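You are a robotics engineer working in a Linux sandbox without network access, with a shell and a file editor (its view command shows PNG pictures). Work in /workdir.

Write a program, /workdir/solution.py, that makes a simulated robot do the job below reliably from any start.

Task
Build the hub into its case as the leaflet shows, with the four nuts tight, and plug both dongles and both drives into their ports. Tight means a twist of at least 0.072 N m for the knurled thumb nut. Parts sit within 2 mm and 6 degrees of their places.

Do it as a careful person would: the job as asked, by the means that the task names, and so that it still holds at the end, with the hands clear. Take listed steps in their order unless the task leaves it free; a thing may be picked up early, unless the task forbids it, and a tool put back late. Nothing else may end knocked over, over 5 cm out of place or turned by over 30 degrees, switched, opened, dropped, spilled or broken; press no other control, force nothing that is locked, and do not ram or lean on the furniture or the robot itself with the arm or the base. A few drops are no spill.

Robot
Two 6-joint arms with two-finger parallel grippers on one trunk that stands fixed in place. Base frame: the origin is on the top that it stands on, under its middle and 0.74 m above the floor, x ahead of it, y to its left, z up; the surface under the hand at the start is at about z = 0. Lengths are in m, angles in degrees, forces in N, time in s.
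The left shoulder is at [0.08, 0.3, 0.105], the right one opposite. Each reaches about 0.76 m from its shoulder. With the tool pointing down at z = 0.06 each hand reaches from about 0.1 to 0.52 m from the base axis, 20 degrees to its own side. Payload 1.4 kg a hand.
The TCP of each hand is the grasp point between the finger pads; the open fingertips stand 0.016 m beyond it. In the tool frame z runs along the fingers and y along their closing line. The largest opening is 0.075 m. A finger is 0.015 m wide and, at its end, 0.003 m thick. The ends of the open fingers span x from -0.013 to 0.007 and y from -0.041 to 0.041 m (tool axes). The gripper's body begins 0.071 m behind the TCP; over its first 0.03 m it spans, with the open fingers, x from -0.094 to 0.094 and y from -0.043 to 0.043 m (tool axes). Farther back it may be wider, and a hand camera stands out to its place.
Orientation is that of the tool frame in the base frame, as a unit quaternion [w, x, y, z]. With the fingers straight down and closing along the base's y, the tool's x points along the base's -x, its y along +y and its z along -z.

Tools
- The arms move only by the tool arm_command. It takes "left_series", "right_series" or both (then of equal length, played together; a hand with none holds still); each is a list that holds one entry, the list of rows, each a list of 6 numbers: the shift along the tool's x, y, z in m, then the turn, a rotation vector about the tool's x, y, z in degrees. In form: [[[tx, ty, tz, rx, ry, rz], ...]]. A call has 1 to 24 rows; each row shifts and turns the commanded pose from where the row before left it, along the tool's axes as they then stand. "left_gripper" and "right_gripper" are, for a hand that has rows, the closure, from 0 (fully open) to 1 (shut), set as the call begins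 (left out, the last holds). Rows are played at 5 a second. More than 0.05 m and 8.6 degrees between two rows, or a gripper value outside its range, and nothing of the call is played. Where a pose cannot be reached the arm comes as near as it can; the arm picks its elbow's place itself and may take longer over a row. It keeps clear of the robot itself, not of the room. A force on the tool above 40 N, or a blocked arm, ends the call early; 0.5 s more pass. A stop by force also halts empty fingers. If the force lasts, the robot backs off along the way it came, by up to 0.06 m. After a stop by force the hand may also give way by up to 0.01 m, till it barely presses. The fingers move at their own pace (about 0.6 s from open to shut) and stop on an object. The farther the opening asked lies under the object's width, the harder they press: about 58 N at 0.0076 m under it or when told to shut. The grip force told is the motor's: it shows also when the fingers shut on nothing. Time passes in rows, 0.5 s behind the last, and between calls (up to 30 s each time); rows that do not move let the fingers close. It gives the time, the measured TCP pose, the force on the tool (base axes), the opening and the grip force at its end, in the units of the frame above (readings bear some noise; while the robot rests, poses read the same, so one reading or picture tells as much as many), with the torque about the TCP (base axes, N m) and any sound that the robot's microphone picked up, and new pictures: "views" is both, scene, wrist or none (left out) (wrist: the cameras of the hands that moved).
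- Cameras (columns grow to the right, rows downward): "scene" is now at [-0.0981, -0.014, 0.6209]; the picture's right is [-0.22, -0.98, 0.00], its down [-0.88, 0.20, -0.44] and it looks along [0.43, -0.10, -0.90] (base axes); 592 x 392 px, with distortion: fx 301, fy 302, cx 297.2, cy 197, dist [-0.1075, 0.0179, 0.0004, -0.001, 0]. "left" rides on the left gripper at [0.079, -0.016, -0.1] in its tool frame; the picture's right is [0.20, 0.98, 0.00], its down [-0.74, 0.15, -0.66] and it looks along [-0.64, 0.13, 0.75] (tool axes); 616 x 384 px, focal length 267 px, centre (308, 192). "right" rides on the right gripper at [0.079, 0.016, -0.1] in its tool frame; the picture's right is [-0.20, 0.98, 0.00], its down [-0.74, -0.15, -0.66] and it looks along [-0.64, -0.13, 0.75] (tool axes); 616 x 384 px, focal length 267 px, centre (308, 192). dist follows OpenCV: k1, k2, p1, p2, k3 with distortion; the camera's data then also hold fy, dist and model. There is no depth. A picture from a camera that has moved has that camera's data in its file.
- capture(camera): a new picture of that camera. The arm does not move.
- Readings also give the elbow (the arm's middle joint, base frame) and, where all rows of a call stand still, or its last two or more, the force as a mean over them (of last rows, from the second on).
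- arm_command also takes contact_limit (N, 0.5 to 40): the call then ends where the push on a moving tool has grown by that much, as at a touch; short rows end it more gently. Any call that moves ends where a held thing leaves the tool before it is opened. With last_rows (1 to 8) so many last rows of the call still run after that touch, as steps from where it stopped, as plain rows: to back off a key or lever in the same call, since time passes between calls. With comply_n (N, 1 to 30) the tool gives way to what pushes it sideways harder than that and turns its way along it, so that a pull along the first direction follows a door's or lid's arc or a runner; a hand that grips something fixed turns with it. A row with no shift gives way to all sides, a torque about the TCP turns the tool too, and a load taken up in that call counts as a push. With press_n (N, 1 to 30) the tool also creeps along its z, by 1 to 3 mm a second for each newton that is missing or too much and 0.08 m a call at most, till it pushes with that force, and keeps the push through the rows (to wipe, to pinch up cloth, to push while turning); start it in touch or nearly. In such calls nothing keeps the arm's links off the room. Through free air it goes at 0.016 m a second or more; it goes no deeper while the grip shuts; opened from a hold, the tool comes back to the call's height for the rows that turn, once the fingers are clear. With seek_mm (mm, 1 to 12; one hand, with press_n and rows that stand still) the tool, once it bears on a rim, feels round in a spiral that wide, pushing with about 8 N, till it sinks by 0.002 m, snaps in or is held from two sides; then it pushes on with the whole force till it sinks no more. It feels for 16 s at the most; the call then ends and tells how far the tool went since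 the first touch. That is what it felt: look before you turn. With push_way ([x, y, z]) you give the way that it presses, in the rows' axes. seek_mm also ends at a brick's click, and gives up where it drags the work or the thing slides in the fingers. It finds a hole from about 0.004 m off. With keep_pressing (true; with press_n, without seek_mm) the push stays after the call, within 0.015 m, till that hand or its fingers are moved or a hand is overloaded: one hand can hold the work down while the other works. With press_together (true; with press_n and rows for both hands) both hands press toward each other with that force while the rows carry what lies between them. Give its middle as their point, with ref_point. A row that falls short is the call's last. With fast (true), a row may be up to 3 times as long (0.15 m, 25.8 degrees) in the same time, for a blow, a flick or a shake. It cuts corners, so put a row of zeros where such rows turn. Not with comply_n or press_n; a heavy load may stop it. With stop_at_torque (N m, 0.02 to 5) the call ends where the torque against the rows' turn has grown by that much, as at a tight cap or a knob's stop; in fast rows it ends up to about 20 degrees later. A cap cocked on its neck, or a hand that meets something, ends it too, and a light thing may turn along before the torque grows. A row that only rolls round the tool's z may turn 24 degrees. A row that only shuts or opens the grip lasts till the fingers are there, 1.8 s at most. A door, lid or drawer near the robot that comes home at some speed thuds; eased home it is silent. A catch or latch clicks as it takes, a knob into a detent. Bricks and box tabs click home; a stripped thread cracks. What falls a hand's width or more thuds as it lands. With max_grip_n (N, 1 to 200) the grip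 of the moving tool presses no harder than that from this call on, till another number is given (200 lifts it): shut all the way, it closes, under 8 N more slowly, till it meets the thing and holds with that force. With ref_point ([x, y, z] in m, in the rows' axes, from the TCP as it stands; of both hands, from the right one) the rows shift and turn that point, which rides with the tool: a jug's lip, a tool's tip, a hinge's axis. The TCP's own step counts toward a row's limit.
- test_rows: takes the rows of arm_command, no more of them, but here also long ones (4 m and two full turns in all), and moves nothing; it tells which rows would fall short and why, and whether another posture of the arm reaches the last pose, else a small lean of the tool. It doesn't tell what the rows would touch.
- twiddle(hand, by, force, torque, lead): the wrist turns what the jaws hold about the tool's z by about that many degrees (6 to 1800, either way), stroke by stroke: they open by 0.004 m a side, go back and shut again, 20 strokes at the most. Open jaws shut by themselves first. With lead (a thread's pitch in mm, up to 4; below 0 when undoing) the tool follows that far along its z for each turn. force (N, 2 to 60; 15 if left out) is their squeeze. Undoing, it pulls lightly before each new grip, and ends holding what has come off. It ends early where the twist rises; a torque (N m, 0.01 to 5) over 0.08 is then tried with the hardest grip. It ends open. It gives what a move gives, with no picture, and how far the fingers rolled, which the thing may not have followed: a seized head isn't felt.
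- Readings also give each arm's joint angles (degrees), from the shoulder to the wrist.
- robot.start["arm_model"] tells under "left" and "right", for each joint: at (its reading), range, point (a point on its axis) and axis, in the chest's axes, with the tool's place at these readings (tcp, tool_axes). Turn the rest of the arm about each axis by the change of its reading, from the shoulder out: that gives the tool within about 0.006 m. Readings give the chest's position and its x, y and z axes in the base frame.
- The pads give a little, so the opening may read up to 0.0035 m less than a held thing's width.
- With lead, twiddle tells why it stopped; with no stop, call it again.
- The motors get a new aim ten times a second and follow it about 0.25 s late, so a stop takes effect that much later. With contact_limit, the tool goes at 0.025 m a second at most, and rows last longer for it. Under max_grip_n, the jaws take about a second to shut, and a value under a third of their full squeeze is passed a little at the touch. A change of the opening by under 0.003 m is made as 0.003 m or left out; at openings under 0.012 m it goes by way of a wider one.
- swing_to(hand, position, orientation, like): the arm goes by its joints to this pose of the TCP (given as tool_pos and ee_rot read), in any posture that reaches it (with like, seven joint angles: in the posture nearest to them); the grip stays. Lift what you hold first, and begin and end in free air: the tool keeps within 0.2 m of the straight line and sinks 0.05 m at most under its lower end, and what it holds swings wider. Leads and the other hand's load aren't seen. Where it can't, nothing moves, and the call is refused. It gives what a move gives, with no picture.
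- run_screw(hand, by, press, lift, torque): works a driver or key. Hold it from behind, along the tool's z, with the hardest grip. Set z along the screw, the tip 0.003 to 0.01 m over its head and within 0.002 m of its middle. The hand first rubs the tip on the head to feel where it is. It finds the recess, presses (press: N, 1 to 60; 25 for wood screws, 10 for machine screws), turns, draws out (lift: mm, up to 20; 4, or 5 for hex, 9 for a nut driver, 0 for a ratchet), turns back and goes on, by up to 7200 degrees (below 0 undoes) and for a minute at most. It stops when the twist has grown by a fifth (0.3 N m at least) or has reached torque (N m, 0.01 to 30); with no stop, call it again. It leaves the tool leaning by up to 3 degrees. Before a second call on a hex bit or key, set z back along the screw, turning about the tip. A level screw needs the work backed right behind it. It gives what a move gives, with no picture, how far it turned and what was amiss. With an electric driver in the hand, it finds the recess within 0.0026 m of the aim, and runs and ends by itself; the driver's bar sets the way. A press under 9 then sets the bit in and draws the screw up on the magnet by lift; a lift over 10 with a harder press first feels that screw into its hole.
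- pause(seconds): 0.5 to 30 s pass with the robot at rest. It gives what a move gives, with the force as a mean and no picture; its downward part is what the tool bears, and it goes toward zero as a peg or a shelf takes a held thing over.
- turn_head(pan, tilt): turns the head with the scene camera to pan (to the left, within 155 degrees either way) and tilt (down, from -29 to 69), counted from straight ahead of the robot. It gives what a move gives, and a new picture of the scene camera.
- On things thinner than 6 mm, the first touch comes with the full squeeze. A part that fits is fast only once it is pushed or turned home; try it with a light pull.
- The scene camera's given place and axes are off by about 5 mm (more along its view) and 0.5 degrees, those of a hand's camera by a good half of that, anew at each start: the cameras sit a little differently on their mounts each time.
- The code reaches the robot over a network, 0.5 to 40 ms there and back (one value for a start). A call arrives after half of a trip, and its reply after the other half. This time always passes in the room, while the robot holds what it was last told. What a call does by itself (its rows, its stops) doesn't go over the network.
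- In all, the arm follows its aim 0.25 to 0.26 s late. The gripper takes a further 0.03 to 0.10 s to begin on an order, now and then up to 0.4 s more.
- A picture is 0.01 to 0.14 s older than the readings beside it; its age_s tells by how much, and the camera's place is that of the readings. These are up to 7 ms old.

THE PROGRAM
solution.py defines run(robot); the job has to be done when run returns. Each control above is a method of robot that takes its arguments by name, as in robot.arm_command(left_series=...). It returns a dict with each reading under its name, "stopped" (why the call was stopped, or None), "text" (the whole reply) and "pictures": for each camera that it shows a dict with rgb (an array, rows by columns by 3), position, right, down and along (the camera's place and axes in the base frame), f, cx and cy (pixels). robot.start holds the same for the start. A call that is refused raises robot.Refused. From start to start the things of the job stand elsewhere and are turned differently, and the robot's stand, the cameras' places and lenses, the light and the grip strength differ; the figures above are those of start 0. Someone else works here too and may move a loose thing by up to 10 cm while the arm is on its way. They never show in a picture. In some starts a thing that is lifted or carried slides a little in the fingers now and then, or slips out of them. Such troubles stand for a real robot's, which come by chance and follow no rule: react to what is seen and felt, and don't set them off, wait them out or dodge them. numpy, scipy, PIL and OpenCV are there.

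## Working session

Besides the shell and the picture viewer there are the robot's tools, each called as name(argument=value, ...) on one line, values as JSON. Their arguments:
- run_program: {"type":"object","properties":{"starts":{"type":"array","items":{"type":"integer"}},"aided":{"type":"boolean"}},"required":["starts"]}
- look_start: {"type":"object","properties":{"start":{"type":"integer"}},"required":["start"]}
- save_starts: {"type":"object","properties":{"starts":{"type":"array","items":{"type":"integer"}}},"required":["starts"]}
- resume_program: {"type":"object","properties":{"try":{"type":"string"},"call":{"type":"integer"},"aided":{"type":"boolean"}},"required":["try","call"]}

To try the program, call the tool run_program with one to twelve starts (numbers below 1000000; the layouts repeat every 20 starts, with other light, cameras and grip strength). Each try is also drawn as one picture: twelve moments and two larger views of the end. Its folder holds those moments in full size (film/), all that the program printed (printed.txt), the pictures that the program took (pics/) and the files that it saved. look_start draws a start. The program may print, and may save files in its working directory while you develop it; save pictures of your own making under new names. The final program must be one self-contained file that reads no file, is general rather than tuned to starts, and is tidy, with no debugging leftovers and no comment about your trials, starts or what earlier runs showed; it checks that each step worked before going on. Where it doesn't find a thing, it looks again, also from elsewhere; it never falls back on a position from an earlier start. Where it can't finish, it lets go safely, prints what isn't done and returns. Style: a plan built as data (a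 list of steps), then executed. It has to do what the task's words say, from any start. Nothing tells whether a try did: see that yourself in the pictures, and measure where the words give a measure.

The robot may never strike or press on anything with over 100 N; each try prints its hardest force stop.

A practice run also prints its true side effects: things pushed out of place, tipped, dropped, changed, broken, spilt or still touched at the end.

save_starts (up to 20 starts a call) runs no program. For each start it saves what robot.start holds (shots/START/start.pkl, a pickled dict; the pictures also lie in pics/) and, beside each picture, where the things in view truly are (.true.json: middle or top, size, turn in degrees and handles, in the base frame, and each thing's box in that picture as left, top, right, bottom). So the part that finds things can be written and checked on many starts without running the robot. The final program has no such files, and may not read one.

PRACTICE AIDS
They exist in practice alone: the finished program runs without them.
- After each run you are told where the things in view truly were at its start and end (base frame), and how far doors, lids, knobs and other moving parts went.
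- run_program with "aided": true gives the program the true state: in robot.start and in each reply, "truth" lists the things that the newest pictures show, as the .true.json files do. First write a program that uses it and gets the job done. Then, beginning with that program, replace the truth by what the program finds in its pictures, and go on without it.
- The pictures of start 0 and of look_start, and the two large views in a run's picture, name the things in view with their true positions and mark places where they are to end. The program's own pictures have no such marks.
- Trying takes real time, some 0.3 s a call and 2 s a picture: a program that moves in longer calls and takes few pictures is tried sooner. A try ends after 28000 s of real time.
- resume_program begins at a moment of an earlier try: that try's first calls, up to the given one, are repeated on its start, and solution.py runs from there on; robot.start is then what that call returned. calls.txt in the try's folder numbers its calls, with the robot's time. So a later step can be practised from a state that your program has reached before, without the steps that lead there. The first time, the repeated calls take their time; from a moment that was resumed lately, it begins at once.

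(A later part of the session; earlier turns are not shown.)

run_program(starts=[0,7], aided=true)

```text
start 0: the program ran to its end; ended at 156 s after 108 calls; force stops 0; side effects: hc low0 is still touched; picture: runs/011_start0/film.png
truly, at the start (base frame, m): soldered hub middle [0.321, 0.18, 0.028], turned -90.0 degrees; case cover middle [0.321, -0.09, 0.026], turned -90.0 degrees; knurled thumb nut middle [0.428, 0.233, 0.015], turned 5.0 degrees; knurled thumb nut middle [0.441, 0.162, 0.015], turned -59.0 degrees; short dongle middle [0.399, 0.155, 0.023], turned -90.0 degrees; long drive middle [0.387, -0.11, 0.023], turned -90.0 degrees; short dongle middle [0.399, -0.065, 0.023], turned -90.0 degrees; long drive middle [0.387, 0.2, 0.023], turned -90.0 degrees; yellow towel middle [0.311, 0.431, 0.022], its own corners [[0.363, 0.542, 0.007], [0.267, 0.53, 0.001], [0.25, 0.473, 0.009], [0.389, 0.339, 0.001]], 20% lying open; teal t-shirt middle [0.268, -0.529, 0.046], its own corners (two of the hem, then the upper outer ends) [[0.169, -0.486, 0.002], [0.201, -0.505, 0.001], [0.171, -0.569, 0.03], [0.171, -0.554, 0.004]], the middle of its top edge [0.326, -0.55, 0.078], 12% lying open; case bottom middle [0.311, 0.045, 0.043], turned -90.0 degrees; case kit board middle [0.321, 0.045, 0.015], turned -90.0 degrees; hub case leaflet middle [0.593, 0.047, 0.133], turned -91.0 degrees
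truly, at the end (base frame, m): soldered hub middle [0.321, 0.18, 0.028], turned -90.0 degrees; case cover middle [0.321, -0.09, 0.026], turned -90.0 degrees; short spacer middle [0.335, 0.021, 0.064], turned -90.0 degrees; short spacer middle [0.288, 0.069, 0.036], turned -105.0 degrees; short spacer middle [0.287, 0.022, 0.036], turned -106.0 degrees; knurled thumb nut middle [0.37, 0.03, 0.015], turned 173.0 degrees; knurled thumb nut middle [0.428, 0.233, 0.015], turned 5.0 degrees; knurled thumb nut middle [0.335, 0.091, 0.015], turned 38.0 degrees; knurled thumb nut middle [0.441, 0.162, 0.015], turned -59.0 degrees; short dongle middle [0.399, 0.155, 0.023], turned -90.0 degrees; long drive middle [0.386, -0.11, 0.023], turned -90.0 degrees; short dongle middle [0.399, -0.065, 0.023], turned -90.0 degrees; long drive middle [0.387, 0.2, 0.023], turned -90.0 degrees; case bottom middle [0.311, 0.045, 0.043], turned -90.0 degrees; case kit board middle [0.321, 0.045, 0.015], turned -90.0 degrees; teal t-shirt middle [0.268, -0.529, 0.046], its own corners (two of the hem, then the upper outer ends) [[0.169, -0.486, 0.002], [0.201, -0.505, 0.001], [0.171, -0.569, 0.03], [0.171, -0.554, 0.004]], the middle of its top edge [0.326, -0.55, 0.078], 12% lying open
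[108]   TROUBLE in stack : the short spacer did not go onto the posts
[108] Traceback (most recent call last):
  File "solution.py", line 1269, in run
    try: dev_run(REC)
         ~~~~~~~^^^^^
  File "solution.py", line 1263, in dev_run
    getattr(worker, skill)(kind, seat)
    ~~~~~~~~~~~~~~~~~~~~~~^^^^^^^^^^^^
  File "solution.py", line 1220, in g
    try: r = f(self, *a, **k)
             ~^^^^^^^^^^^^^^^
  File "solution.py", line 1127, in stack
    raise Trouble(f'the {kind.name} did not go onto the posts')
<run_path>.Trouble: the short spacer did not go onto the posts

[108] cpu 8.88

start 7: the program ran to its end; ended at 127 s after 86 calls; force stops 0; side effects: hc low2 is still touched; picture: runs/011_start7/film.png
truly, at the start (base frame, m): soldered hub middle [0.371, 0.13, 0.028], turned -90.0 degrees; case cover middle [0.371, -0.14, 0.026], turned -90.0 degrees; knurled thumb nut middle [0.451, 0.207, 0.015], turned -100.0 degrees; short dongle middle [0.449, 0.105, 0.023], turned -90.0 degrees; long drive middle [0.437, -0.16, 0.023], turned -90.0 degrees; short dongle middle [0.449, -0.115, 0.023], turned -90.0 degrees; long drive middle [0.437, 0.15, 0.023], turned -90.0 degrees; yellow towel middle [0.361, 0.381, 0.022], its own corners [[0.413, 0.492, 0.007], [0.317, 0.48, 0.001], [0.3, 0.423, 0.009], [0.439, 0.289, 0.001]], 20% lying open; teal t-shirt middle [0.318, -0.579, 0.046], its own corners (two of the hem, then the upper outer ends) [[0.219, -0.536, 0.002], [0.251, -0.555, 0.001], [0.221, -0.619, 0.03], [0.221, -0.604, 0.004]], the middle of its top edge [0.376, -0.6, 0.078], 12% lying open; case bottom middle [0.361, -0.005, 0.043], turned -90.0 degrees; case kit board middle [0.371, -0.005, 0.015], turned -90.0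 degrees; hub case leaflet middle [0.643, -0.021, 0.133], turned -89.0 degrees
truly, at the end (base frame, m): soldered hub middle [0.371, 0.13, 0.028], turned -90.0 degrees; case cover middle [0.371, -0.14, 0.026], turned -90.0 degrees; short spacer middle [0.256, 0.1, 0.019], turned -90.0 degrees; short spacer middle [0.256, 0.136, 0.019], turned -90.0 degrees; long spacer middle [0.289, -0.029, 0.016], turned -64.0 degrees; short spacer middle [0.336, 0.018, 0.064], turned -90.0 degrees; short spacer middle [0.338, -0.028, 0.036], turned -61.0 degrees; knurled thumb nut middle [0.379, 0.038, 0.015], turned 65.0 degrees; knurled thumb nut middle [0.406, 0.003, 0.015], turned -61.0 degrees; knurled thumb nut middle [0.451, 0.207, 0.015], turned -100.0 degrees; short dongle middle [0.449, 0.105, 0.023], turned -90.0 degrees; long drive middle [0.437, -0.16, 0.023], turned -90.0 degrees; short dongle middle [0.449, -0.115, 0.023], turned -90.0 degrees; long drive middle [0.437, 0.15, 0.023], turned -90.0 degrees; case bottom middle [0.361, -0.005, 0.043], turned -90.0 degrees; case kit board middle [0.371, -0.005, 0.015], turned -90.0 degrees
[86]   TROUBLE in stack : the short spacer did not go onto the posts
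[86] Traceback (most recent call last):
  File "solution.py", line 1269, in run
    try: dev_run(REC)
         ~~~~~~~^^^^^
  File "solution.py", line 1263, in dev_run
    getattr(worker, skill)(kind, seat)
    ~~~~~~~~~~~~~~~~~~~~~~^^^^^^^^^^^^
  File "solution.py", line 1220, in g
    try: r = f(self, *a, **k)
             ~^^^^^^^^^^^^^^^
  File "solution.py", line 1127, in stack
    raise Trouble(f'the {kind.name} did not go onto the posts')
<run_path>.Trouble: the short spacer did not go onto the posts

[86] cpu 7.07
```

```bash
cd /workdir && for s in 0 7; do tail -n +19 runs/011_start$s/log.txt | cut -c1-150 | grep -v "look \|CHECK" | head -70; done
```

```text
[37] STEP 0 stack short spacer [-23.4 -23.4   4. ]
[37]   pick short spacer left [-115. -141.   19.] lean 0.0 yaw,tilt [-0. 10.] -> [-33.4 -23.4  35.5] [-0. 10.] merit 0.74
[42]     locate short spacer note 9 True share 0.73 n 45 [-115.08 -141.1    19.  ] [-0.08 -0.1   0.    0.    0.    0.  ]
[44]     settled [ 0.43 -0.66 -0.32]
[46]     settled [ 0.48 -0.38  0.06]
[47]     grip 0 6.2 50.9
[49]     load note 11 share 0.65 n 17 [-1.31  0.02 12.22] [1.1  0.02 0.34 0.   0.01 0.  ]
[53]     settled [-0.54 -0.21 -0.19]
[54]     load note 13 share 0.57 n 18 [-1.53  0.05 12.17] [0.21 0.03 0.08 0.   0.02 0.  ]
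[59]     settled [-0.19  0.04  1.08]
[60] in [-0.58  0.17  5.64] [0.4 0.2 1. ]
[62] down [-0.86  0.24 -2.3 ] [1.8 0.3 1. ]
[64]     grip 14.5 14.0 0.1
[66] STEP 1 stack short spacer [-23.4  23.4   4. ]
[66]   pick short spacer left [-115. -105.   19.] lean 0.0 yaw,tilt [-0. 10.] -> [-33.4  23.4  35.5] [-0. 10.] merit 0.74
[68]     locate short spacer note 18 True share 0.81 n 45 [-114.78 -105.09   19.  ] [ 0.22 -0.09  0.    0.    0.    0.  ]
[70]     settled [ 0.22  0.6  -1.  ]
[74]     settled [0.59 0.02 1.28]
[75]     grip 0 6.2 48.6
[77]     load note 20 share 0.62 n 21 [-1.02  0.01 12.23] [ 0.88  0.01  0.27  0.   -0.01  0.  ]
[80]     settled [-0.33  0.26  1.48]
[81]     load note 22 share 0.57 n 20 [-1.14  0.02 12.2 ] [0.11 0.01 0.05 0.   0.02 0.  ]
[83]     settled [0.   0.07 0.8 ]
[84] in [-0.45  0.06  5.11] [ 0.1 -0.3  1.3]
[86] down [-0.41 -0.43 -3.37] [-0.4 -1.4  0.6]
[88]     grip 14.5 14.0 0.0
[90] STEP 2 stack short spacer [ 23.4 -23.4   4. ]
[90]   pick short spacer left [-115.  105.   19.] lean 0.0 yaw,tilt [-0. 10.] -> [ 13.4 -23.4  35.5] [-0. 10.] merit 0.74
[92]     locate short spacer note 27 True share 0.77 n 45 [-114.46  105.07   19.  ] [0.54 0.07 0.   0.   0.   0.  ]
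[94]     settled [ 0.5  -0.48 -0.34]
[95]     settled [-0.06 -0.25  0.01]
[96]     grip 0 6.2 30.1
[98]     load note 29 share 0.62 n 21 [ 0.36 -0.02 12.7 ] [ 0.12 -0.02  0.02  0.   -0.03  0.  ]
[100]     settled [ 0.06 -0.59 -1.48]
[101]     load note 31 share 0.62 n 21 [ 0.32 -0.05 12.71] [ 0.04 -0.03 -0.01  0.   -0.03  0.  ]
[106]     settled [ 0.43 -0.13  0.36]
[107] in [-0.48  0.76  0.25] [ 2.21 -3.2   5.6 ]
[108]   TROUBLE in stack : the short spacer did not go onto the posts
[108] Traceback (most recent call last):
  File "solution.py", line 1269, in run
    try: dev_run(REC)
         ~~~~~~~^^^^^
  File "solution.py", line 1263, in dev_run
    getattr(worker, skill)(kind, seat)
    ~~~~~~~~~~~~~~~~~~~~~~^^^^^^^^^^^^
  File "solution.py", line 1220, in g
    try: r = f(self, *a, **k)
             ~^^^^^^^^^^^^^^^
  File "solution.py", line 1127, in stack
    raise Trouble(f'the {kind.name} did not go onto the posts')
<run_path>.Trouble: the short spacer did not go onto the posts

[108] cpu 8.88
[34] STEP 0 stack short spacer [-23.4 -23.4   4. ]
[34]   pick short spacer left [-115. -141.   19.] lean 0.0 yaw,tilt [-120.   10.] -> [-33.4 -23.4  35.5] [-90.  10.] merit 0.74
[39]     locate short spacer note 9 True share 0.87 n 44 [-115.02 -140.98   19.  ] [-0.02  0.02  0.    0.    0.    0.  ]
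[41]     settled [ 0.63 -0.06  1.21]
[45]     settled [ 0.3   0.49 -0.75]
[46]     grip 0 6.1 51.9
[48]     load note 11 share 0.64 n 22 [ 1.16  0.04 13.36] [ 0.02 -0.04  0.02 -0.    0.   -0.  ]
[53]     settled [-0.05 -0.35  0.42]
[54]     load note 13 share 0.44 n 22 [ 1.17  0.04 13.35] [ 0.    0.01  0.    0.01 -0.01  0.  ]
[59]     settled [-0.79  0.72 -0.53]
[60] in [-0.46  0.06  7.67] [ 2.01 -1.09  2.1 ]
[62] down [-0.11  0.63 -3.32] [ 6.45 -6.25  2.3 ]
[64]     grip 14.5 14.2 0.1
[66] STEP 1 stack short spacer [-23.4  23.4   4. ]
[66]   pick short spacer left [-115. -105.   19.] lean 0.0 yaw,tilt [-0. 10.] -> [-33.4  23.4  35.5] [-0. 10.] merit 0.74
[68]     locate short spacer note 18 True share 0.81 n 44 [-114.45 -104.93   19.  ] [0.55 0.07 0.   0.   0.   0.  ]
[71]     settled [-0.32  0.41 -0.39]
[75]     settled [ 0.17 -0.68  1.29]
[76]     grip 0 6.2 48.1
[78]     load note 20 share 0.33 n 18 [-1.07  0.01 13.64] [ 1.51  0.01  0.45  0.   -0.02  0.  ]
[81]     settled [0.2  0.62 0.31]
[82]     load note 22 share 0.5 n 19 [-1.33  0.04 13.59] [0.25 0.03 0.09 0.   0.01 0.  ]
[84]     settled [-0.08  0.15  0.38]
[85] in [ 0.08 -0.14  2.48] [ 2.81 -1.88  3.8 ]
[86]   TROUBLE in stack : the short spacer did not go onto the posts
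[86] Traceback (most recent call last):
  File "solution.py", line 1269, in run
    try: dev_run(REC)
         ~~~~~~~^^^^^
  File "solution.py", line 1263, in dev_run
    getattr(worker, skill)(kind, seat)
    ~~~~~~~~~~~~~~~~~~~~~~^^^^^^^^^^^^
  File "solution.py", line 1220, in g
    try: r = f(self, *a, **k)
             ~^^^^^^^^^^^^^^^
  File "solution.py", line 1127, in stack
    raise Trouble(f'the {kind.name} did not go onto the posts')
<run_path>.Trouble: the short spacer did not go onto the posts

[86] cpu 7.07
```

```bash
cd /workdir && wc -l src/*.py dev/*.py && cat src/00_head.py src/10_solids.py src/20_kit.py
```

```text
   90 src/00_head.py
   71 src/10_solids.py
   91 src/20_kit.py
  237 src/30_view.py
  255 src/40_arm.py
  152 src/50_bench.py
  114 src/60_moves.py
  143 src/70_skills.py
   16 src/90_run.py
   39 dev/armfit.py
   43 dev/ba.py
   72 dev/base.py
    7 dev/calls.py
    4 dev/fake.py
  102 dev/harness.py
   44 dev/kin.py
   39 dev/kitfit.py
   30 dev/lib.py
   15 dev/rec.py
   12 dev/sheet.py
   11 dev/v.py
   22 dev/x_truthfind.py
 1609 total
import copy
import itertools

import cv2
import numpy as np
from scipy.spatial import ConvexHull
from scipy.spatial.transform import Rotation

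# Lengths are in mm and angles in degrees, except in the calls to the robot. The world frame lies on the
# table under the middle of the kit's board, with x away from the robot, y to the left and z up.


class Trouble(Exception):
    """A step did not go as planned."""


# ---------------------------------------------------------------- poses

UP = np.array([0.0, 0.0, 1.0])
SIGNS = (-1, 1)


def frame(rot=np.eye(3), pos=(0, 0, 0)):
    """A pose as a 4 x 4 matrix; like most helpers here it also works on stacks."""
    pose = np.zeros(np.broadcast_shapes(np.shape(rot)[:-2], np.shape(pos)[:-1]) + (4, 4))
    pose[..., :3, :3], pose[..., :3, 3], pose[..., 3, 3] = rot, pos, 1
    return pose


def triple(x, y, z):
    return np.stack(np.broadcast_arrays(x, y, z), -1).astype(float)


def turn(vector):
    vector = np.array(vector, float)
    return Rotation.from_rotvec(vector.reshape(-1, 3), degrees=True).as_matrix().reshape(vector.shape + (3,))


def shift(x=0.0, y=0.0, z=0.0):
    return frame(pos=triple(x, y, z))


def spin(x=0.0, y=0.0, z=0.0):
    return frame(turn(triple(x, y, z)))


def inv(pose):
    back = np.swapaxes(pose[..., :3, :3], -1, -2)
    return frame(back, -(back @ pose[..., :3, 3:])[..., 0])


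def apply(pose, points):
    """The points as the pose places them (for a stack of poses: one set for each)."""
    points = np.asarray(points, float)
    return points @ np.swapaxes(pose[..., :3, :3], -1, -2) + (pose[..., :3, 3] if points.ndim == 1 else pose[..., None, :3, 3])


def twist(change):
    """The pose for three shifts and a rotation vector."""
    change = np.asarray(change, float)
    return frame(turn(change[..., 3:]), change[..., :3])


def twist_of(pose):
    return np.concatenate([pose[..., :3, 3], Rotation.from_matrix(pose[..., :3, :3]).as_rotvec(degrees=True)], -1)


def unit(vector):
    return vector / (np.linalg.norm(vector, axis=-1, keepdims=True) + 1e-12)


def heading(vector):
    return np.degrees(np.arctan2(vector[..., 1], vector[..., 0]))


def angle_about(axis, first, second):
    """The turn about the axis that brings the first vector nearest to the second."""
    level = (first * second).sum(-1) - (first * axis).sum(-1) * (second * axis).sum(-1)
    return np.degrees(np.arctan2((np.cross(first, second) * axis).sum(-1), level))


def lean_of(pose):
    return np.degrees(np.arccos(np.clip(pose[..., 2, 2], -1, 1)))


def grid(*values):
    """Every combination of the values, as one flat array for each."""
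    return [column.ravel() for column in np.meshgrid(*values, indexing='ij')]


# ---------------------------------------------------------------- shapes


class Solid:
    """A convex piece of one colour. A piece that is not `sharp` only hides others and takes up room."""

    def __init__(self, points, colour, top=None, sharp=True):
        points = np.asarray(points, float)
        hull = ConvexHull(points)
        planes, face = np.unique(np.round(hull.equations, 6) + 0.0, axis=0, return_inverse=True)
        self.points, self.planes, self.sharp = points[hull.vertices], planes, sharp
        self.colours = np.tile(np.array(colour, float), (len(planes), 1))
        if top is not None:
            self.colours[planes[:, 2] > 0.99] = top
        edges = np.array([(*np.delete(hull.simplices[i], k), face[i], face[j])
                          for i, beside in enumerate(hull.neighbors) for k, j in enumerate(beside) if face[i] < face[j]])
        self.ends, self.sides = points[edges[:, :2]], edges[:, 2:]
        self.painted = np.any(self.colours[self.sides[:, 0]] != self.colours[self.sides[:, 1]], axis=1)

    def cast(self, origin, rays):
        """Depth at which each ray enters (inf for a miss), and the colour there."""
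        height = self.planes[:, :3] @ origin + self.planes[:, 3]
        slope = rays @ self.planes[:, :3].T
        slope[slope == 0] = 1e-12
        depth = -height / slope
        enter = np.where(slope < 0, depth, -np.inf)
        face, near = enter.argmax(1), enter.max(1)
        far = np.where(slope > 0, depth, np.inf).min(1)
        return np.where((near < far) & (near > 0), near, np.inf), self.colours[face]

    def moved(self, pose):
        other = copy.copy(self)
        other.points, other.ends, other.planes = apply(pose, self.points), apply(pose, self.ends), self.planes @ inv(pose)
        return other

    def dotted(self, spacing):
        """Points along all edges."""
        points = np.vstack([np.linspace(a, b, int(np.linalg.norm(b - a) / spacing) + 2) for a, b in self.ends])
        return points[np.unique(np.round(points / spacing * 2), axis=0, return_index=True)[1]]


def prism(outline, bottom, height, colour, **style):
    return Solid([(x, y, z) for x, y in outline for z in (bottom, height)], colour, **style)


def box(xs, ys, zs, colour, **style):
    return Solid(list(itertools.product(xs, ys, zs)), colour, **style)


def soft_box(xs, ys, zs, radius, colour):
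    """A box whose edges are rounded off."""
    corners, middle = np.array(list(itertools.product(xs, ys, zs)), float), np.mean([xs, ys, zs], 1)
    return Solid([corner + np.sign(middle - corner) * 0.62 * radius * inset for corner in corners for inset in 1 - np.eye(3)], colour)


def ring(radius, x=0.0, y=0.0, count=24):
    angles = np.arange(count) * 2 * np.pi / count
    return np.c_[x + radius * np.cos(angles), y + radius * np.sin(angles)]


def rounded(half, radius):
    return np.vstack([ring(radius, x, y, 16) for x, y in itertools.product((radius - half, half - radius), repeat=2)])


class Body:
    """Solids that move together, with their pose in the world or, if `held`, in the tool frame."""

    def __init__(self, solids, pose=np.eye(4), held=False):
        self.solids, self.pose, self.held = solids, pose, held


# ---------------------------------------------------------------- the kit

GREEN, WOOD, TABLE, WHITE = (88, 128, 100), (140, 105, 65), (165, 155, 138), (165, 165, 158)
BLACK, AMBER, STEEL, GLASS = (44, 44, 48), (185, 125, 25), (160, 160, 160), (78, 112, 132)
RED, BLUE, BRASS, IVORY = (165, 42, 36), (30, 60, 140), (145, 105, 28), (190, 188, 170)
QUADRANTS = list(itertools.product(SIGNS, SIGNS))
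BOARD = np.array([150.0, 220.0])    # half its size
MAT = 10.2                          # height of its top
CASE = shift(-10, 0, 31.5)          # the middle of the case bottom's top face, in its nest
POSTS = [(23.4 * a, 23.4 * b) for a, b in QUADRANTS]
POST_TIP = 28.5                     # over the case bottom


class Kind:
    """A sort of part: its shape about the point where it is gripped, and how it may be gripped.

    `widths` are its sizes along the axes on which the fingers may close, and the fingertips go `depth` under that point.
    """

    def __init__(self, name, solids, widths, depth, squeeze, is_round=False):
        self.name, self.solids, self.widths = name, solids, widths
        self.depth, self.squeeze, self.is_round = depth, squeeze, is_round
        self.points = np.vstack([solid.dotted(5) for solid in solids] + [solid.points for solid in solids])
        self.bottom = -self.points[:, 2].min()
        self.steady = 0.55 * np.degrees(np.arctan(min(widths.get(0, 99), widths.get(1, 99)) / 2 / self.bottom))


def tube(name, radius, length, colour, depth):
    solids = [prism(ring(radius), -length / 2, length / 2, colour),
              prism(ring(1.6, count=12), -length / 2 - 0.05, length / 2 + 0.05, np.multiply(colour, 0.4))]
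    return Kind(name, solids, {0: 2 * radius, 2: length}, depth, 20, is_round=True)


def plug(name, length, width, colour):
    """A USB plug along x, gripped 8 mm from its rear end."""
    front = length - 8
    solids = [soft_box((-8, front), (-width / 2, width / 2), (-3.5, 3.5), 1.5, colour),
              box((front, front + 12), (-6, 6), (2.05, 2.25), STEEL),
              box((front, front + 11.9), (-5.9, 5.9), (-2.25, 2.05), STEEL, sharp=False)]
    kind = Kind(name, solids, {1: width}, 3.5, 200)
    kind.front = front
    return kind


SHORT = tube('short spacer', 3.75, 8, RED, 2.5)
LONG = tube('long spacer', 3.75, 12, IVORY, 0.5)
NUT = tube('nut', 6, 9, BRASS, 2.5)
HUB = Kind('hub', [prism(rounded(27, 2.5), -0.8, 0.8, AMBER), box((-27, -18), (-4, 4), (0.8, 4.8), AMBER, top=STEEL, sharp=False),
                   box((-20, 20), (-12, 12), (0.8, 6), AMBER, sharp=False)]
           + [box((11.85 * a - 6.8, 11.85 * a + 6.8), (13 * b, 27 * b), (0.8, 6.5), AMBER, top=STEEL) for a, b in QUADRANTS],
           {0: 54, 1: 54}, 4.5, 25)
COVER = Kind('cover', [prism(rounded(29, 3), -1.5, 1.5, GLASS)], {0: 58, 1: 58}, 4.5, 25)
DONGLE = plug('dongle', 20, 14.8, BLACK)
RED_DRIVE = plug('red drive', 44, 15.9, RED)
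BLUE_DRIVE = plug('blue drive', 44, 15.9, BLUE)

# The parts for which the board has a stand, and how they lie there.
STANDS = ([(SHORT, shift(-115, y, 19)) for y in (-141, -105, 105, 141)]
          + [(HUB, shift(0, 135, 24.8)), (COVER, shift(0, -135, 25.5))]
          + [(kind, shift(82 - kind.front, y, 22.5))
             for kind, y in ((DONGLE, 110), (DONGLE, -110), (BLUE_DRIVE, 155), (RED_DRIVE, -155))])


class Part(Body):
    def __init__(self, kind, pose):
        super().__init__(kind.solids, pose)
        self.kind = kind


def make_board():
    """The board with its nest, pegs and stands."""
    slab = [(a * (BOARD[0] - inset), b * (BOARD[1] - inset), z) for a, b in QUADRANTS for inset, z in ((2.5, MAT - 0.05), (0, 7), (0, 0))]
    solids = [box((-147.5, 147.5), (-217.4, 217.4), (MAT - 0.05, MAT), GREEN), Solid(slab, WOOD, sharp=False),
              box((-45.8, 25.8), (-35.8, 35.8), (MAT, 25.9), WHITE),
              box((-16.7, 16.7), (118.3, 151.7), (MAT, 24), WHITE), box((-16.7, 16.7), (-151, -119), (MAT, 24), WHITE)]
    for a, b in QUADRANTS:
        solids.append(box((-10 + 18.3 * a, -10 + 35.8 * a), (31.6 * b, 35.8 * b), (25.9, 29.8), WHITE))
        solids.append(box((-10 + 31.6 * a, -10 + 35.8 * a), (18.3 * b, 31.3 * b), (25.9, 29.8), WHITE))
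        for x in (-115, -72):
            solids.append(prism(ring(3.3, x, b * (123 + 18 * a), 16), MAT, 15, WHITE))
    for b in SIGNS:
        solids += [box((x, 80.8), (b * y - 4.9, b * y + 4.9), (MAT, 19), WHITE) for x, y in ((39.2, 155), (63.4, 110))]
    return Body(solids)


def make_case():
    posts = [Solid([(*point, z) for radius, z in ((1.5, 0), (1.5, POST_TIP - 2), (0.5, POST_TIP)) for point in ring(radius, x, y, 12)],
                   (130, 135, 130), sharp=False) for x, y in POSTS]
    return Body([prism(rounded(31, 3), -5.5, 0, BLACK)] + posts, CASE)
```

```bash
cd /workdir && cat src/30_view.py
```

```text
# ---------------------------------------------------------------- pictures


def tone(rgb):
    """Log brightness and two log colour ratios: their differences do not depend on the light."""
    logs = np.log(np.asarray(rgb, np.float32) + 12)
    return np.stack([logs.mean(-1), logs[..., 0] - logs[..., 1], logs[..., 2] - logs[..., 1]], -1)


GAMMA = 2.0
TONE_TRUST = 1 / np.array([0.3, 0.12, 0.12]) ** 2


class Outline:
    """Points on the visible edges of bodies, each with the change of tone expected across it."""

    def __init__(self, owner, points, along, contrast, side):
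        self.owner, self.points, self.along, self.contrast, self.side = owner, points, along, contrast, side

    def pick(self, keep):
        return Outline(*(field[keep] for field in (self.owner, self.points, self.along, self.contrast, self.side)))


class View:
    """One picture, with the camera's pose in the world and (for a hand camera) on its tool."""

    def __init__(self, picture, pose=None, mount=None):
        self.rgb = np.asarray(picture['rgb'], np.float32)
        self.size = np.array(self.rgb.shape[1::-1])
        self.focal = np.array([picture['f'], picture.get('fy', picture['f'])])
        self.centre = np.array([picture['cx'], picture['cy']]) - 0.5
        if np.any(picture.get('dist', 0)):
            lens = np.array([[self.focal[0], 0, self.centre[0]], [0, self.focal[1], self.centre[1]], [0, 0, 1]])
            self.rgb = cv2.undistort(self.rgb, lens, np.array(picture['dist'], float))
        axes = Rotation.from_matrix(np.c_[picture['right'], picture['down'], picture['along']]).as_matrix()
        self.given = frame(axes, 1000 * np.array(picture['position']))
        self.pose = self.given if pose is None else pose
        self.mount, self.placed = mount, False

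    def relative(self, body):
        return inv(self.mount if body.held else self.pose) @ body.pose

    def pixels(self, points):
        return points[..., :2] / np.maximum(points[..., 2:], 1e-3) * self.focal + self.centre

    def rays(self, pixels):
        return np.concatenate([(pixels - self.centre) / self.focal, np.ones(pixels.shape[:-1] + (1,))], -1)

    def on_level(self, pixels, height):
        """Where the pixels' rays meet a level plane."""
        rays = self.rays(pixels) @ self.pose[:3, :3].T
        return self.pose[:3, 3] + rays * (height - self.pose[2, 3]) / np.minimum(rays[..., 2:], -1e-6)

    def inside(self, pixels, margin=0):
        return np.all((pixels >= margin) & (pixels <= self.size - 1 - margin), axis=-1)

    def sample(self, pixels, image=None):
        pixels = pixels.astype(np.float32)
        image = self.rgb if image is None else image
        return cv2.remap(image, pixels[..., 0], pixels[..., 1], cv2.INTER_LINEAR, borderMode=cv2.BORDER_REPLICATE)

    def cast(self, bodies, pixels):
        """Depth, colour and index of the body that the model shows at each pixel."""
        depth, colour, owner = np.full(len(pixels), np.inf), np.zeros((len(pixels), 3)), np.full(len(pixels), -1)
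        rays, (u, v) = self.rays(pixels), pixels.T.copy()
        for index, body in enumerate(bodies):
            pose = self.relative(body)
            origin = inv(pose)[:3, 3]
            for solid in body.solids:
                corners = apply(pose, solid.points)
                if corners[:, 2].max() < 1:
                    continue
                near = np.arange(len(pixels))
                if corners[:, 2].min() > 1:
                    spots = self.pixels(corners)
                    (left, top), (right, bottom) = spots.min(0), spots.max(0)
                    near = np.flatnonzero((u >= left) & (u <= right) & (v >= top) & (v <= bottom))
                if len(near):
                    found, paint = solid.cast(origin, rays[near] @ pose[:3, :3])
                    nearer = found < depth[near]
                    near = near[nearer]
                    depth[near], colour[near], owner[near] = found[nearer], paint[nearer], index
        return depth, colour, owner

    def outline(self, bodies, wanted, spacing=3.0, gap=2.0):
        """The edges of the `wanted` bodies that should show clearly, given all `bodies`."""
        parts = []
        for index, body in enumerate(bodies):
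            if body not in wanted:
                continue
            pose = self.relative(body)
            origin = inv(pose)[:3, 3]
            ends = []
            for solid in body.solids:
                if solid.sharp:
                    front = (solid.planes[:, :3] @ origin + solid.planes[:, 3] > 0)[solid.sides]
                    ends.append(solid.ends[(front[:, 0] != front[:, 1]) | (front.all(1) & solid.painted)])
            if not ends:
                continue
            ends = np.concatenate(ends)
            along = ends[:, 1] - ends[:, 0]
            cuts = np.ceil(np.linalg.norm(along, axis=1) / 12).astype(int)
            edge = np.repeat(np.arange(len(ends)), cuts)
            along = along[edge] / cuts[edge, None]
            first = ends[edge, 0] + along * (np.arange(len(edge)) - (np.cumsum(cuts) - cuts)[edge])[:, None]
            a, b = apply(pose, first), apply(pose, first + along)
            length = np.linalg.norm(self.pixels(a) - self.pixels(b), axis=1)
            length *= (np.minimum(a[:, 2], b[:, 2]) > 15) & self.inside(self.pixels((a + b) / 2), -40)
            total = np.cumsum(length)
            marks = np.arange(spacing / 2, total[-1], spacing)
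            edge = np.searchsorted(total, marks)
            points = first[edge] + along[edge] * (1 - (total[edge] - marks) / length[edge])[:, None]
            parts.append((np.full(len(edge), index), points, unit(along[edge])))
        if not parts:
            parts = [(np.zeros(0, int), np.zeros((0, 3)), np.zeros((0, 3)))]
        owner, points, along = (np.concatenate(field) for field in zip(*parts))
        line = Outline(owner, points, along, np.zeros((len(owner), 3)), np.ones(len(owner)))
        spots, normals, placed = self.place(bodies, line)
        offsets = np.array([-gap, -0.3, 0.3, gap])
        probes = spots[:, None] + offsets[:, None] * normals[:, None]
        depth, colour, _ = self.cast(bodies, probes.reshape(-1, 2))
        depth, colour = depth.reshape(-1, 4) - placed[:, 2:], colour.reshape(-1, 4, 3)
        line.contrast = tone(colour[:, 2]) - tone(colour[:, 1])
        line.side = np.where(np.abs(depth[:, 1]) < np.abs(depth[:, 2]), 1.0, -1.0)
        seen = (depth[:, 1:3].min(1) > -1.5) & (np.abs(depth[:, 1:3]).min(1) < 2.5) & np.isfinite(depth).all(1)
        clean = np.all((colour[:, 0] == colour[:, 1]) & (colour[:, 2] == colour[:, 3]), axis=1)
        return line.pick(seen & clean & (line.contrast ** 2 @ TONE_TRUST > 2) & self.inside(spots, 3))

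    def place(self, bodies, line):
        """Where the outline's points fall in the picture, the normals there, and the points in camera axes."""
        poses = np.array([self.relative(body) for body in bodies])[line.owner]
        points = np.einsum('nij,nj->ni', poses[:, :3, :3], line.points) + poses[:, :3, 3]
        spots = self.pixels(points)
        tangent = unit(self.pixels(points + 0.1 * np.einsum('nij,nj->ni', poses[:, :3, :3], line.along)) - spots)
        return spots, tangent[:, ::-1] * (1, -1), points

    def edges(self, spots, normals, contrast, reach):
        """How far along each normal the expected edge lies, and how clear it is (0 to 1)."""
        if not len(spots):
            return np.zeros(0), np.zeros(0)
        steps = np.arange(-reach - 3, reach + 3.01, 0.5)
        probes = spots[:, None] + steps[:, None] * normals[:, None]
        aside = (normals[:, ::-1] * (0.7, -0.7))[:, None]
        profile = (self.sample(probes - aside) + self.sample(probes + aside)) / 2
        tones = tone(profile)
        change = tones[:, 8:-4] - tones[:, 4:-8]
        match = np.einsum('nsk,nk->ns', change, contrast * TONE_TRUST) / (contrast ** 2 @ TONE_TRUST)[:, None]
        peak = np.zeros(match.shape, bool)
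        peak[:, 1:-1] = (match[:, 1:-1] >= match[:, :-2]) & (match[:, 1:-1] > match[:, 2:])
        merit = np.clip(match, 0, 0.6) * peak * np.exp(-0.5 * (steps[6:-6] / reach) ** 2)
        best, rows = merit.argmax(1), np.arange(len(spots))
        window = np.maximum(profile[rows[:, None], best[:, None] + np.arange(2, 11)], 0) ** GAMMA
        slope = np.einsum('nsk,nk->ns', np.diff(window, axis=1), window[:, -2] - window[:, 1])
        slope = np.maximum(slope - 0.2 * slope.max(1, keepdims=True), 0) + 1e-9
        offset = steps[best + 6] + slope @ np.arange(-1.75, 2, 0.5) / slope.sum(1)
        clear = np.clip(match[rows, best] * peak[rows, best] / 0.3 - 0.4, 0, 1)
        return offset, clear * self.inside(spots + offset[:, None] * normals, 2)

    def agreement(self, spots, normals, contrast, blur):
        """How well the picture shows the expected edges at spots (trials by points), up to 1 for each."""
        tones = tone(cv2.GaussianBlur(self.rgb, (0, 0), blur))
        change = self.sample(spots + 1.7 * blur * normals, tones) - self.sample(spots - 1.7 * blur * normals, tones)
        match = np.einsum('tnk,nk->tn', change, contrast * TONE_TRUST) / (contrast ** 2 @ TONE_TRUST)
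        return np.clip(match / 0.6, -0.3, 1) * self.inside(spots, 2)


class Fit:
    """Moves the view or bodies until the outlines of the `wanted` bodies lie on the edges in the picture.

    `free` maps each thing that may move to how far it may be off: six deviations along and about its own
    axes, or several mixtures of these as columns. `values` holds the moves found, in units of these deviations.
    """

    def __init__(self, view, bodies, wanted, free, reaches=(3, 2, 1.5), search=(), spacing=3.0, gap=1.5):
        self.view, self.bodies, self.wanted, self.gap = view, bodies, wanted, gap
        self.poses = {thing: thing.pose for thing in free}
        self.roots = [spread if np.ndim(spread) == 2 else np.diag(spread)[:, np.flatnonzero(spread)] for spread in free.values()]
        self.values = np.zeros(sum(root.shape[1] for root in self.roots))
        if search:
            self.search(search)
        for reach in reaches:
            self.refine(reach, spacing)

    def put(self, values):
        first = 0
        for (thing, pose), root in zip(self.poses.items(), self.roots):
            thing.pose = pose @ twist(root @ values[first:first + root.shape[1]])
            first += root.shape[1]

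    def undo(self):
        self.put(0 * self.values)

    def linearise(self, spacing):
        """The outline, its spots and normals in the picture, and how the spots move with the values."""
        line = self.view.outline(self.bodies, self.wanted, spacing, self.gap)
        spots, normals, _ = self.view.place(self.bodies, line)
        slopes = np.zeros((len(self.values),) + spots.shape)
        for k, nudge in enumerate(0.01 * np.eye(len(self.values))):
            self.put(self.values + nudge)
            slopes[k] = (self.view.place(self.bodies, line)[0] - spots) / 0.01
        self.put(self.values)
        return line, spots, normals, slopes

    def search(self, blurs, trials=3000):
        """Tries many values, ever closer round the best ones, on ever sharper pictures."""
        line, spots, normals, slopes = self.linearise(2.0)
        if not len(spots):
            return
        some = slice(None, None, len(spots) // 150 + 1)
        spots, normals, contrast, slopes = spots[some], normals[some], line.contrast[some], slopes[:, some]
        effect, ways = np.linalg.eigh(np.einsum('ank,bnk->ab', slopes, slopes) / len(spots))
        dice, best, stride = np.random.default_rng(0), np.zeros((1, len(effect))), np.full(len(effect), 1.3)
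        for blur in blurs:
            tried = best[dice.integers(len(best), size=trials)] + (dice.normal(size=(trials, len(effect))) * stride) @ ways.T
            tried = np.vstack([best, tried])
            score = self.view.agreement(spots + np.tensordot(tried, slopes, 1), normals, contrast, blur).mean(1)
            best = tried[np.argsort(0.004 * (tried ** 2).sum(1) - score)[:12]]
            stride = np.minimum(0.5, 0.6 * blur / np.sqrt(np.abs(effect) + 1e-9))
        self.values = best[0]
        self.put(self.values)

    def refine(self, reach, spacing):
        line, spots, normals, slopes = self.linearise(spacing)
        offset, clear = self.view.edges(spots, normals, line.contrast, reach)
        slopes = np.einsum('ank,nk->na', slopes, normals)
        step = np.zeros(len(self.values))
        for scale in np.geomspace(reach, max(reach / 4, 0.45), 6):
            weight = clear / (1 + ((offset - slopes @ step) / scale) ** 2) ** 2 / 0.5 ** 2 * spacing / 3
            information = (slopes.T * weight) @ slopes + np.eye(len(step))
            step = np.linalg.solve(information, (slopes.T * weight) @ offset - self.values)
        self.values, self.covariance = self.values + step, np.linalg.inv(information)
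        self.put(self.values)
        self.owner, self.good = line.owner, (np.abs(offset - slopes @ step) < 0.8) & (clear > 0.3)
        self.share = self.good.sum() / (len(self.good) + 3)
```

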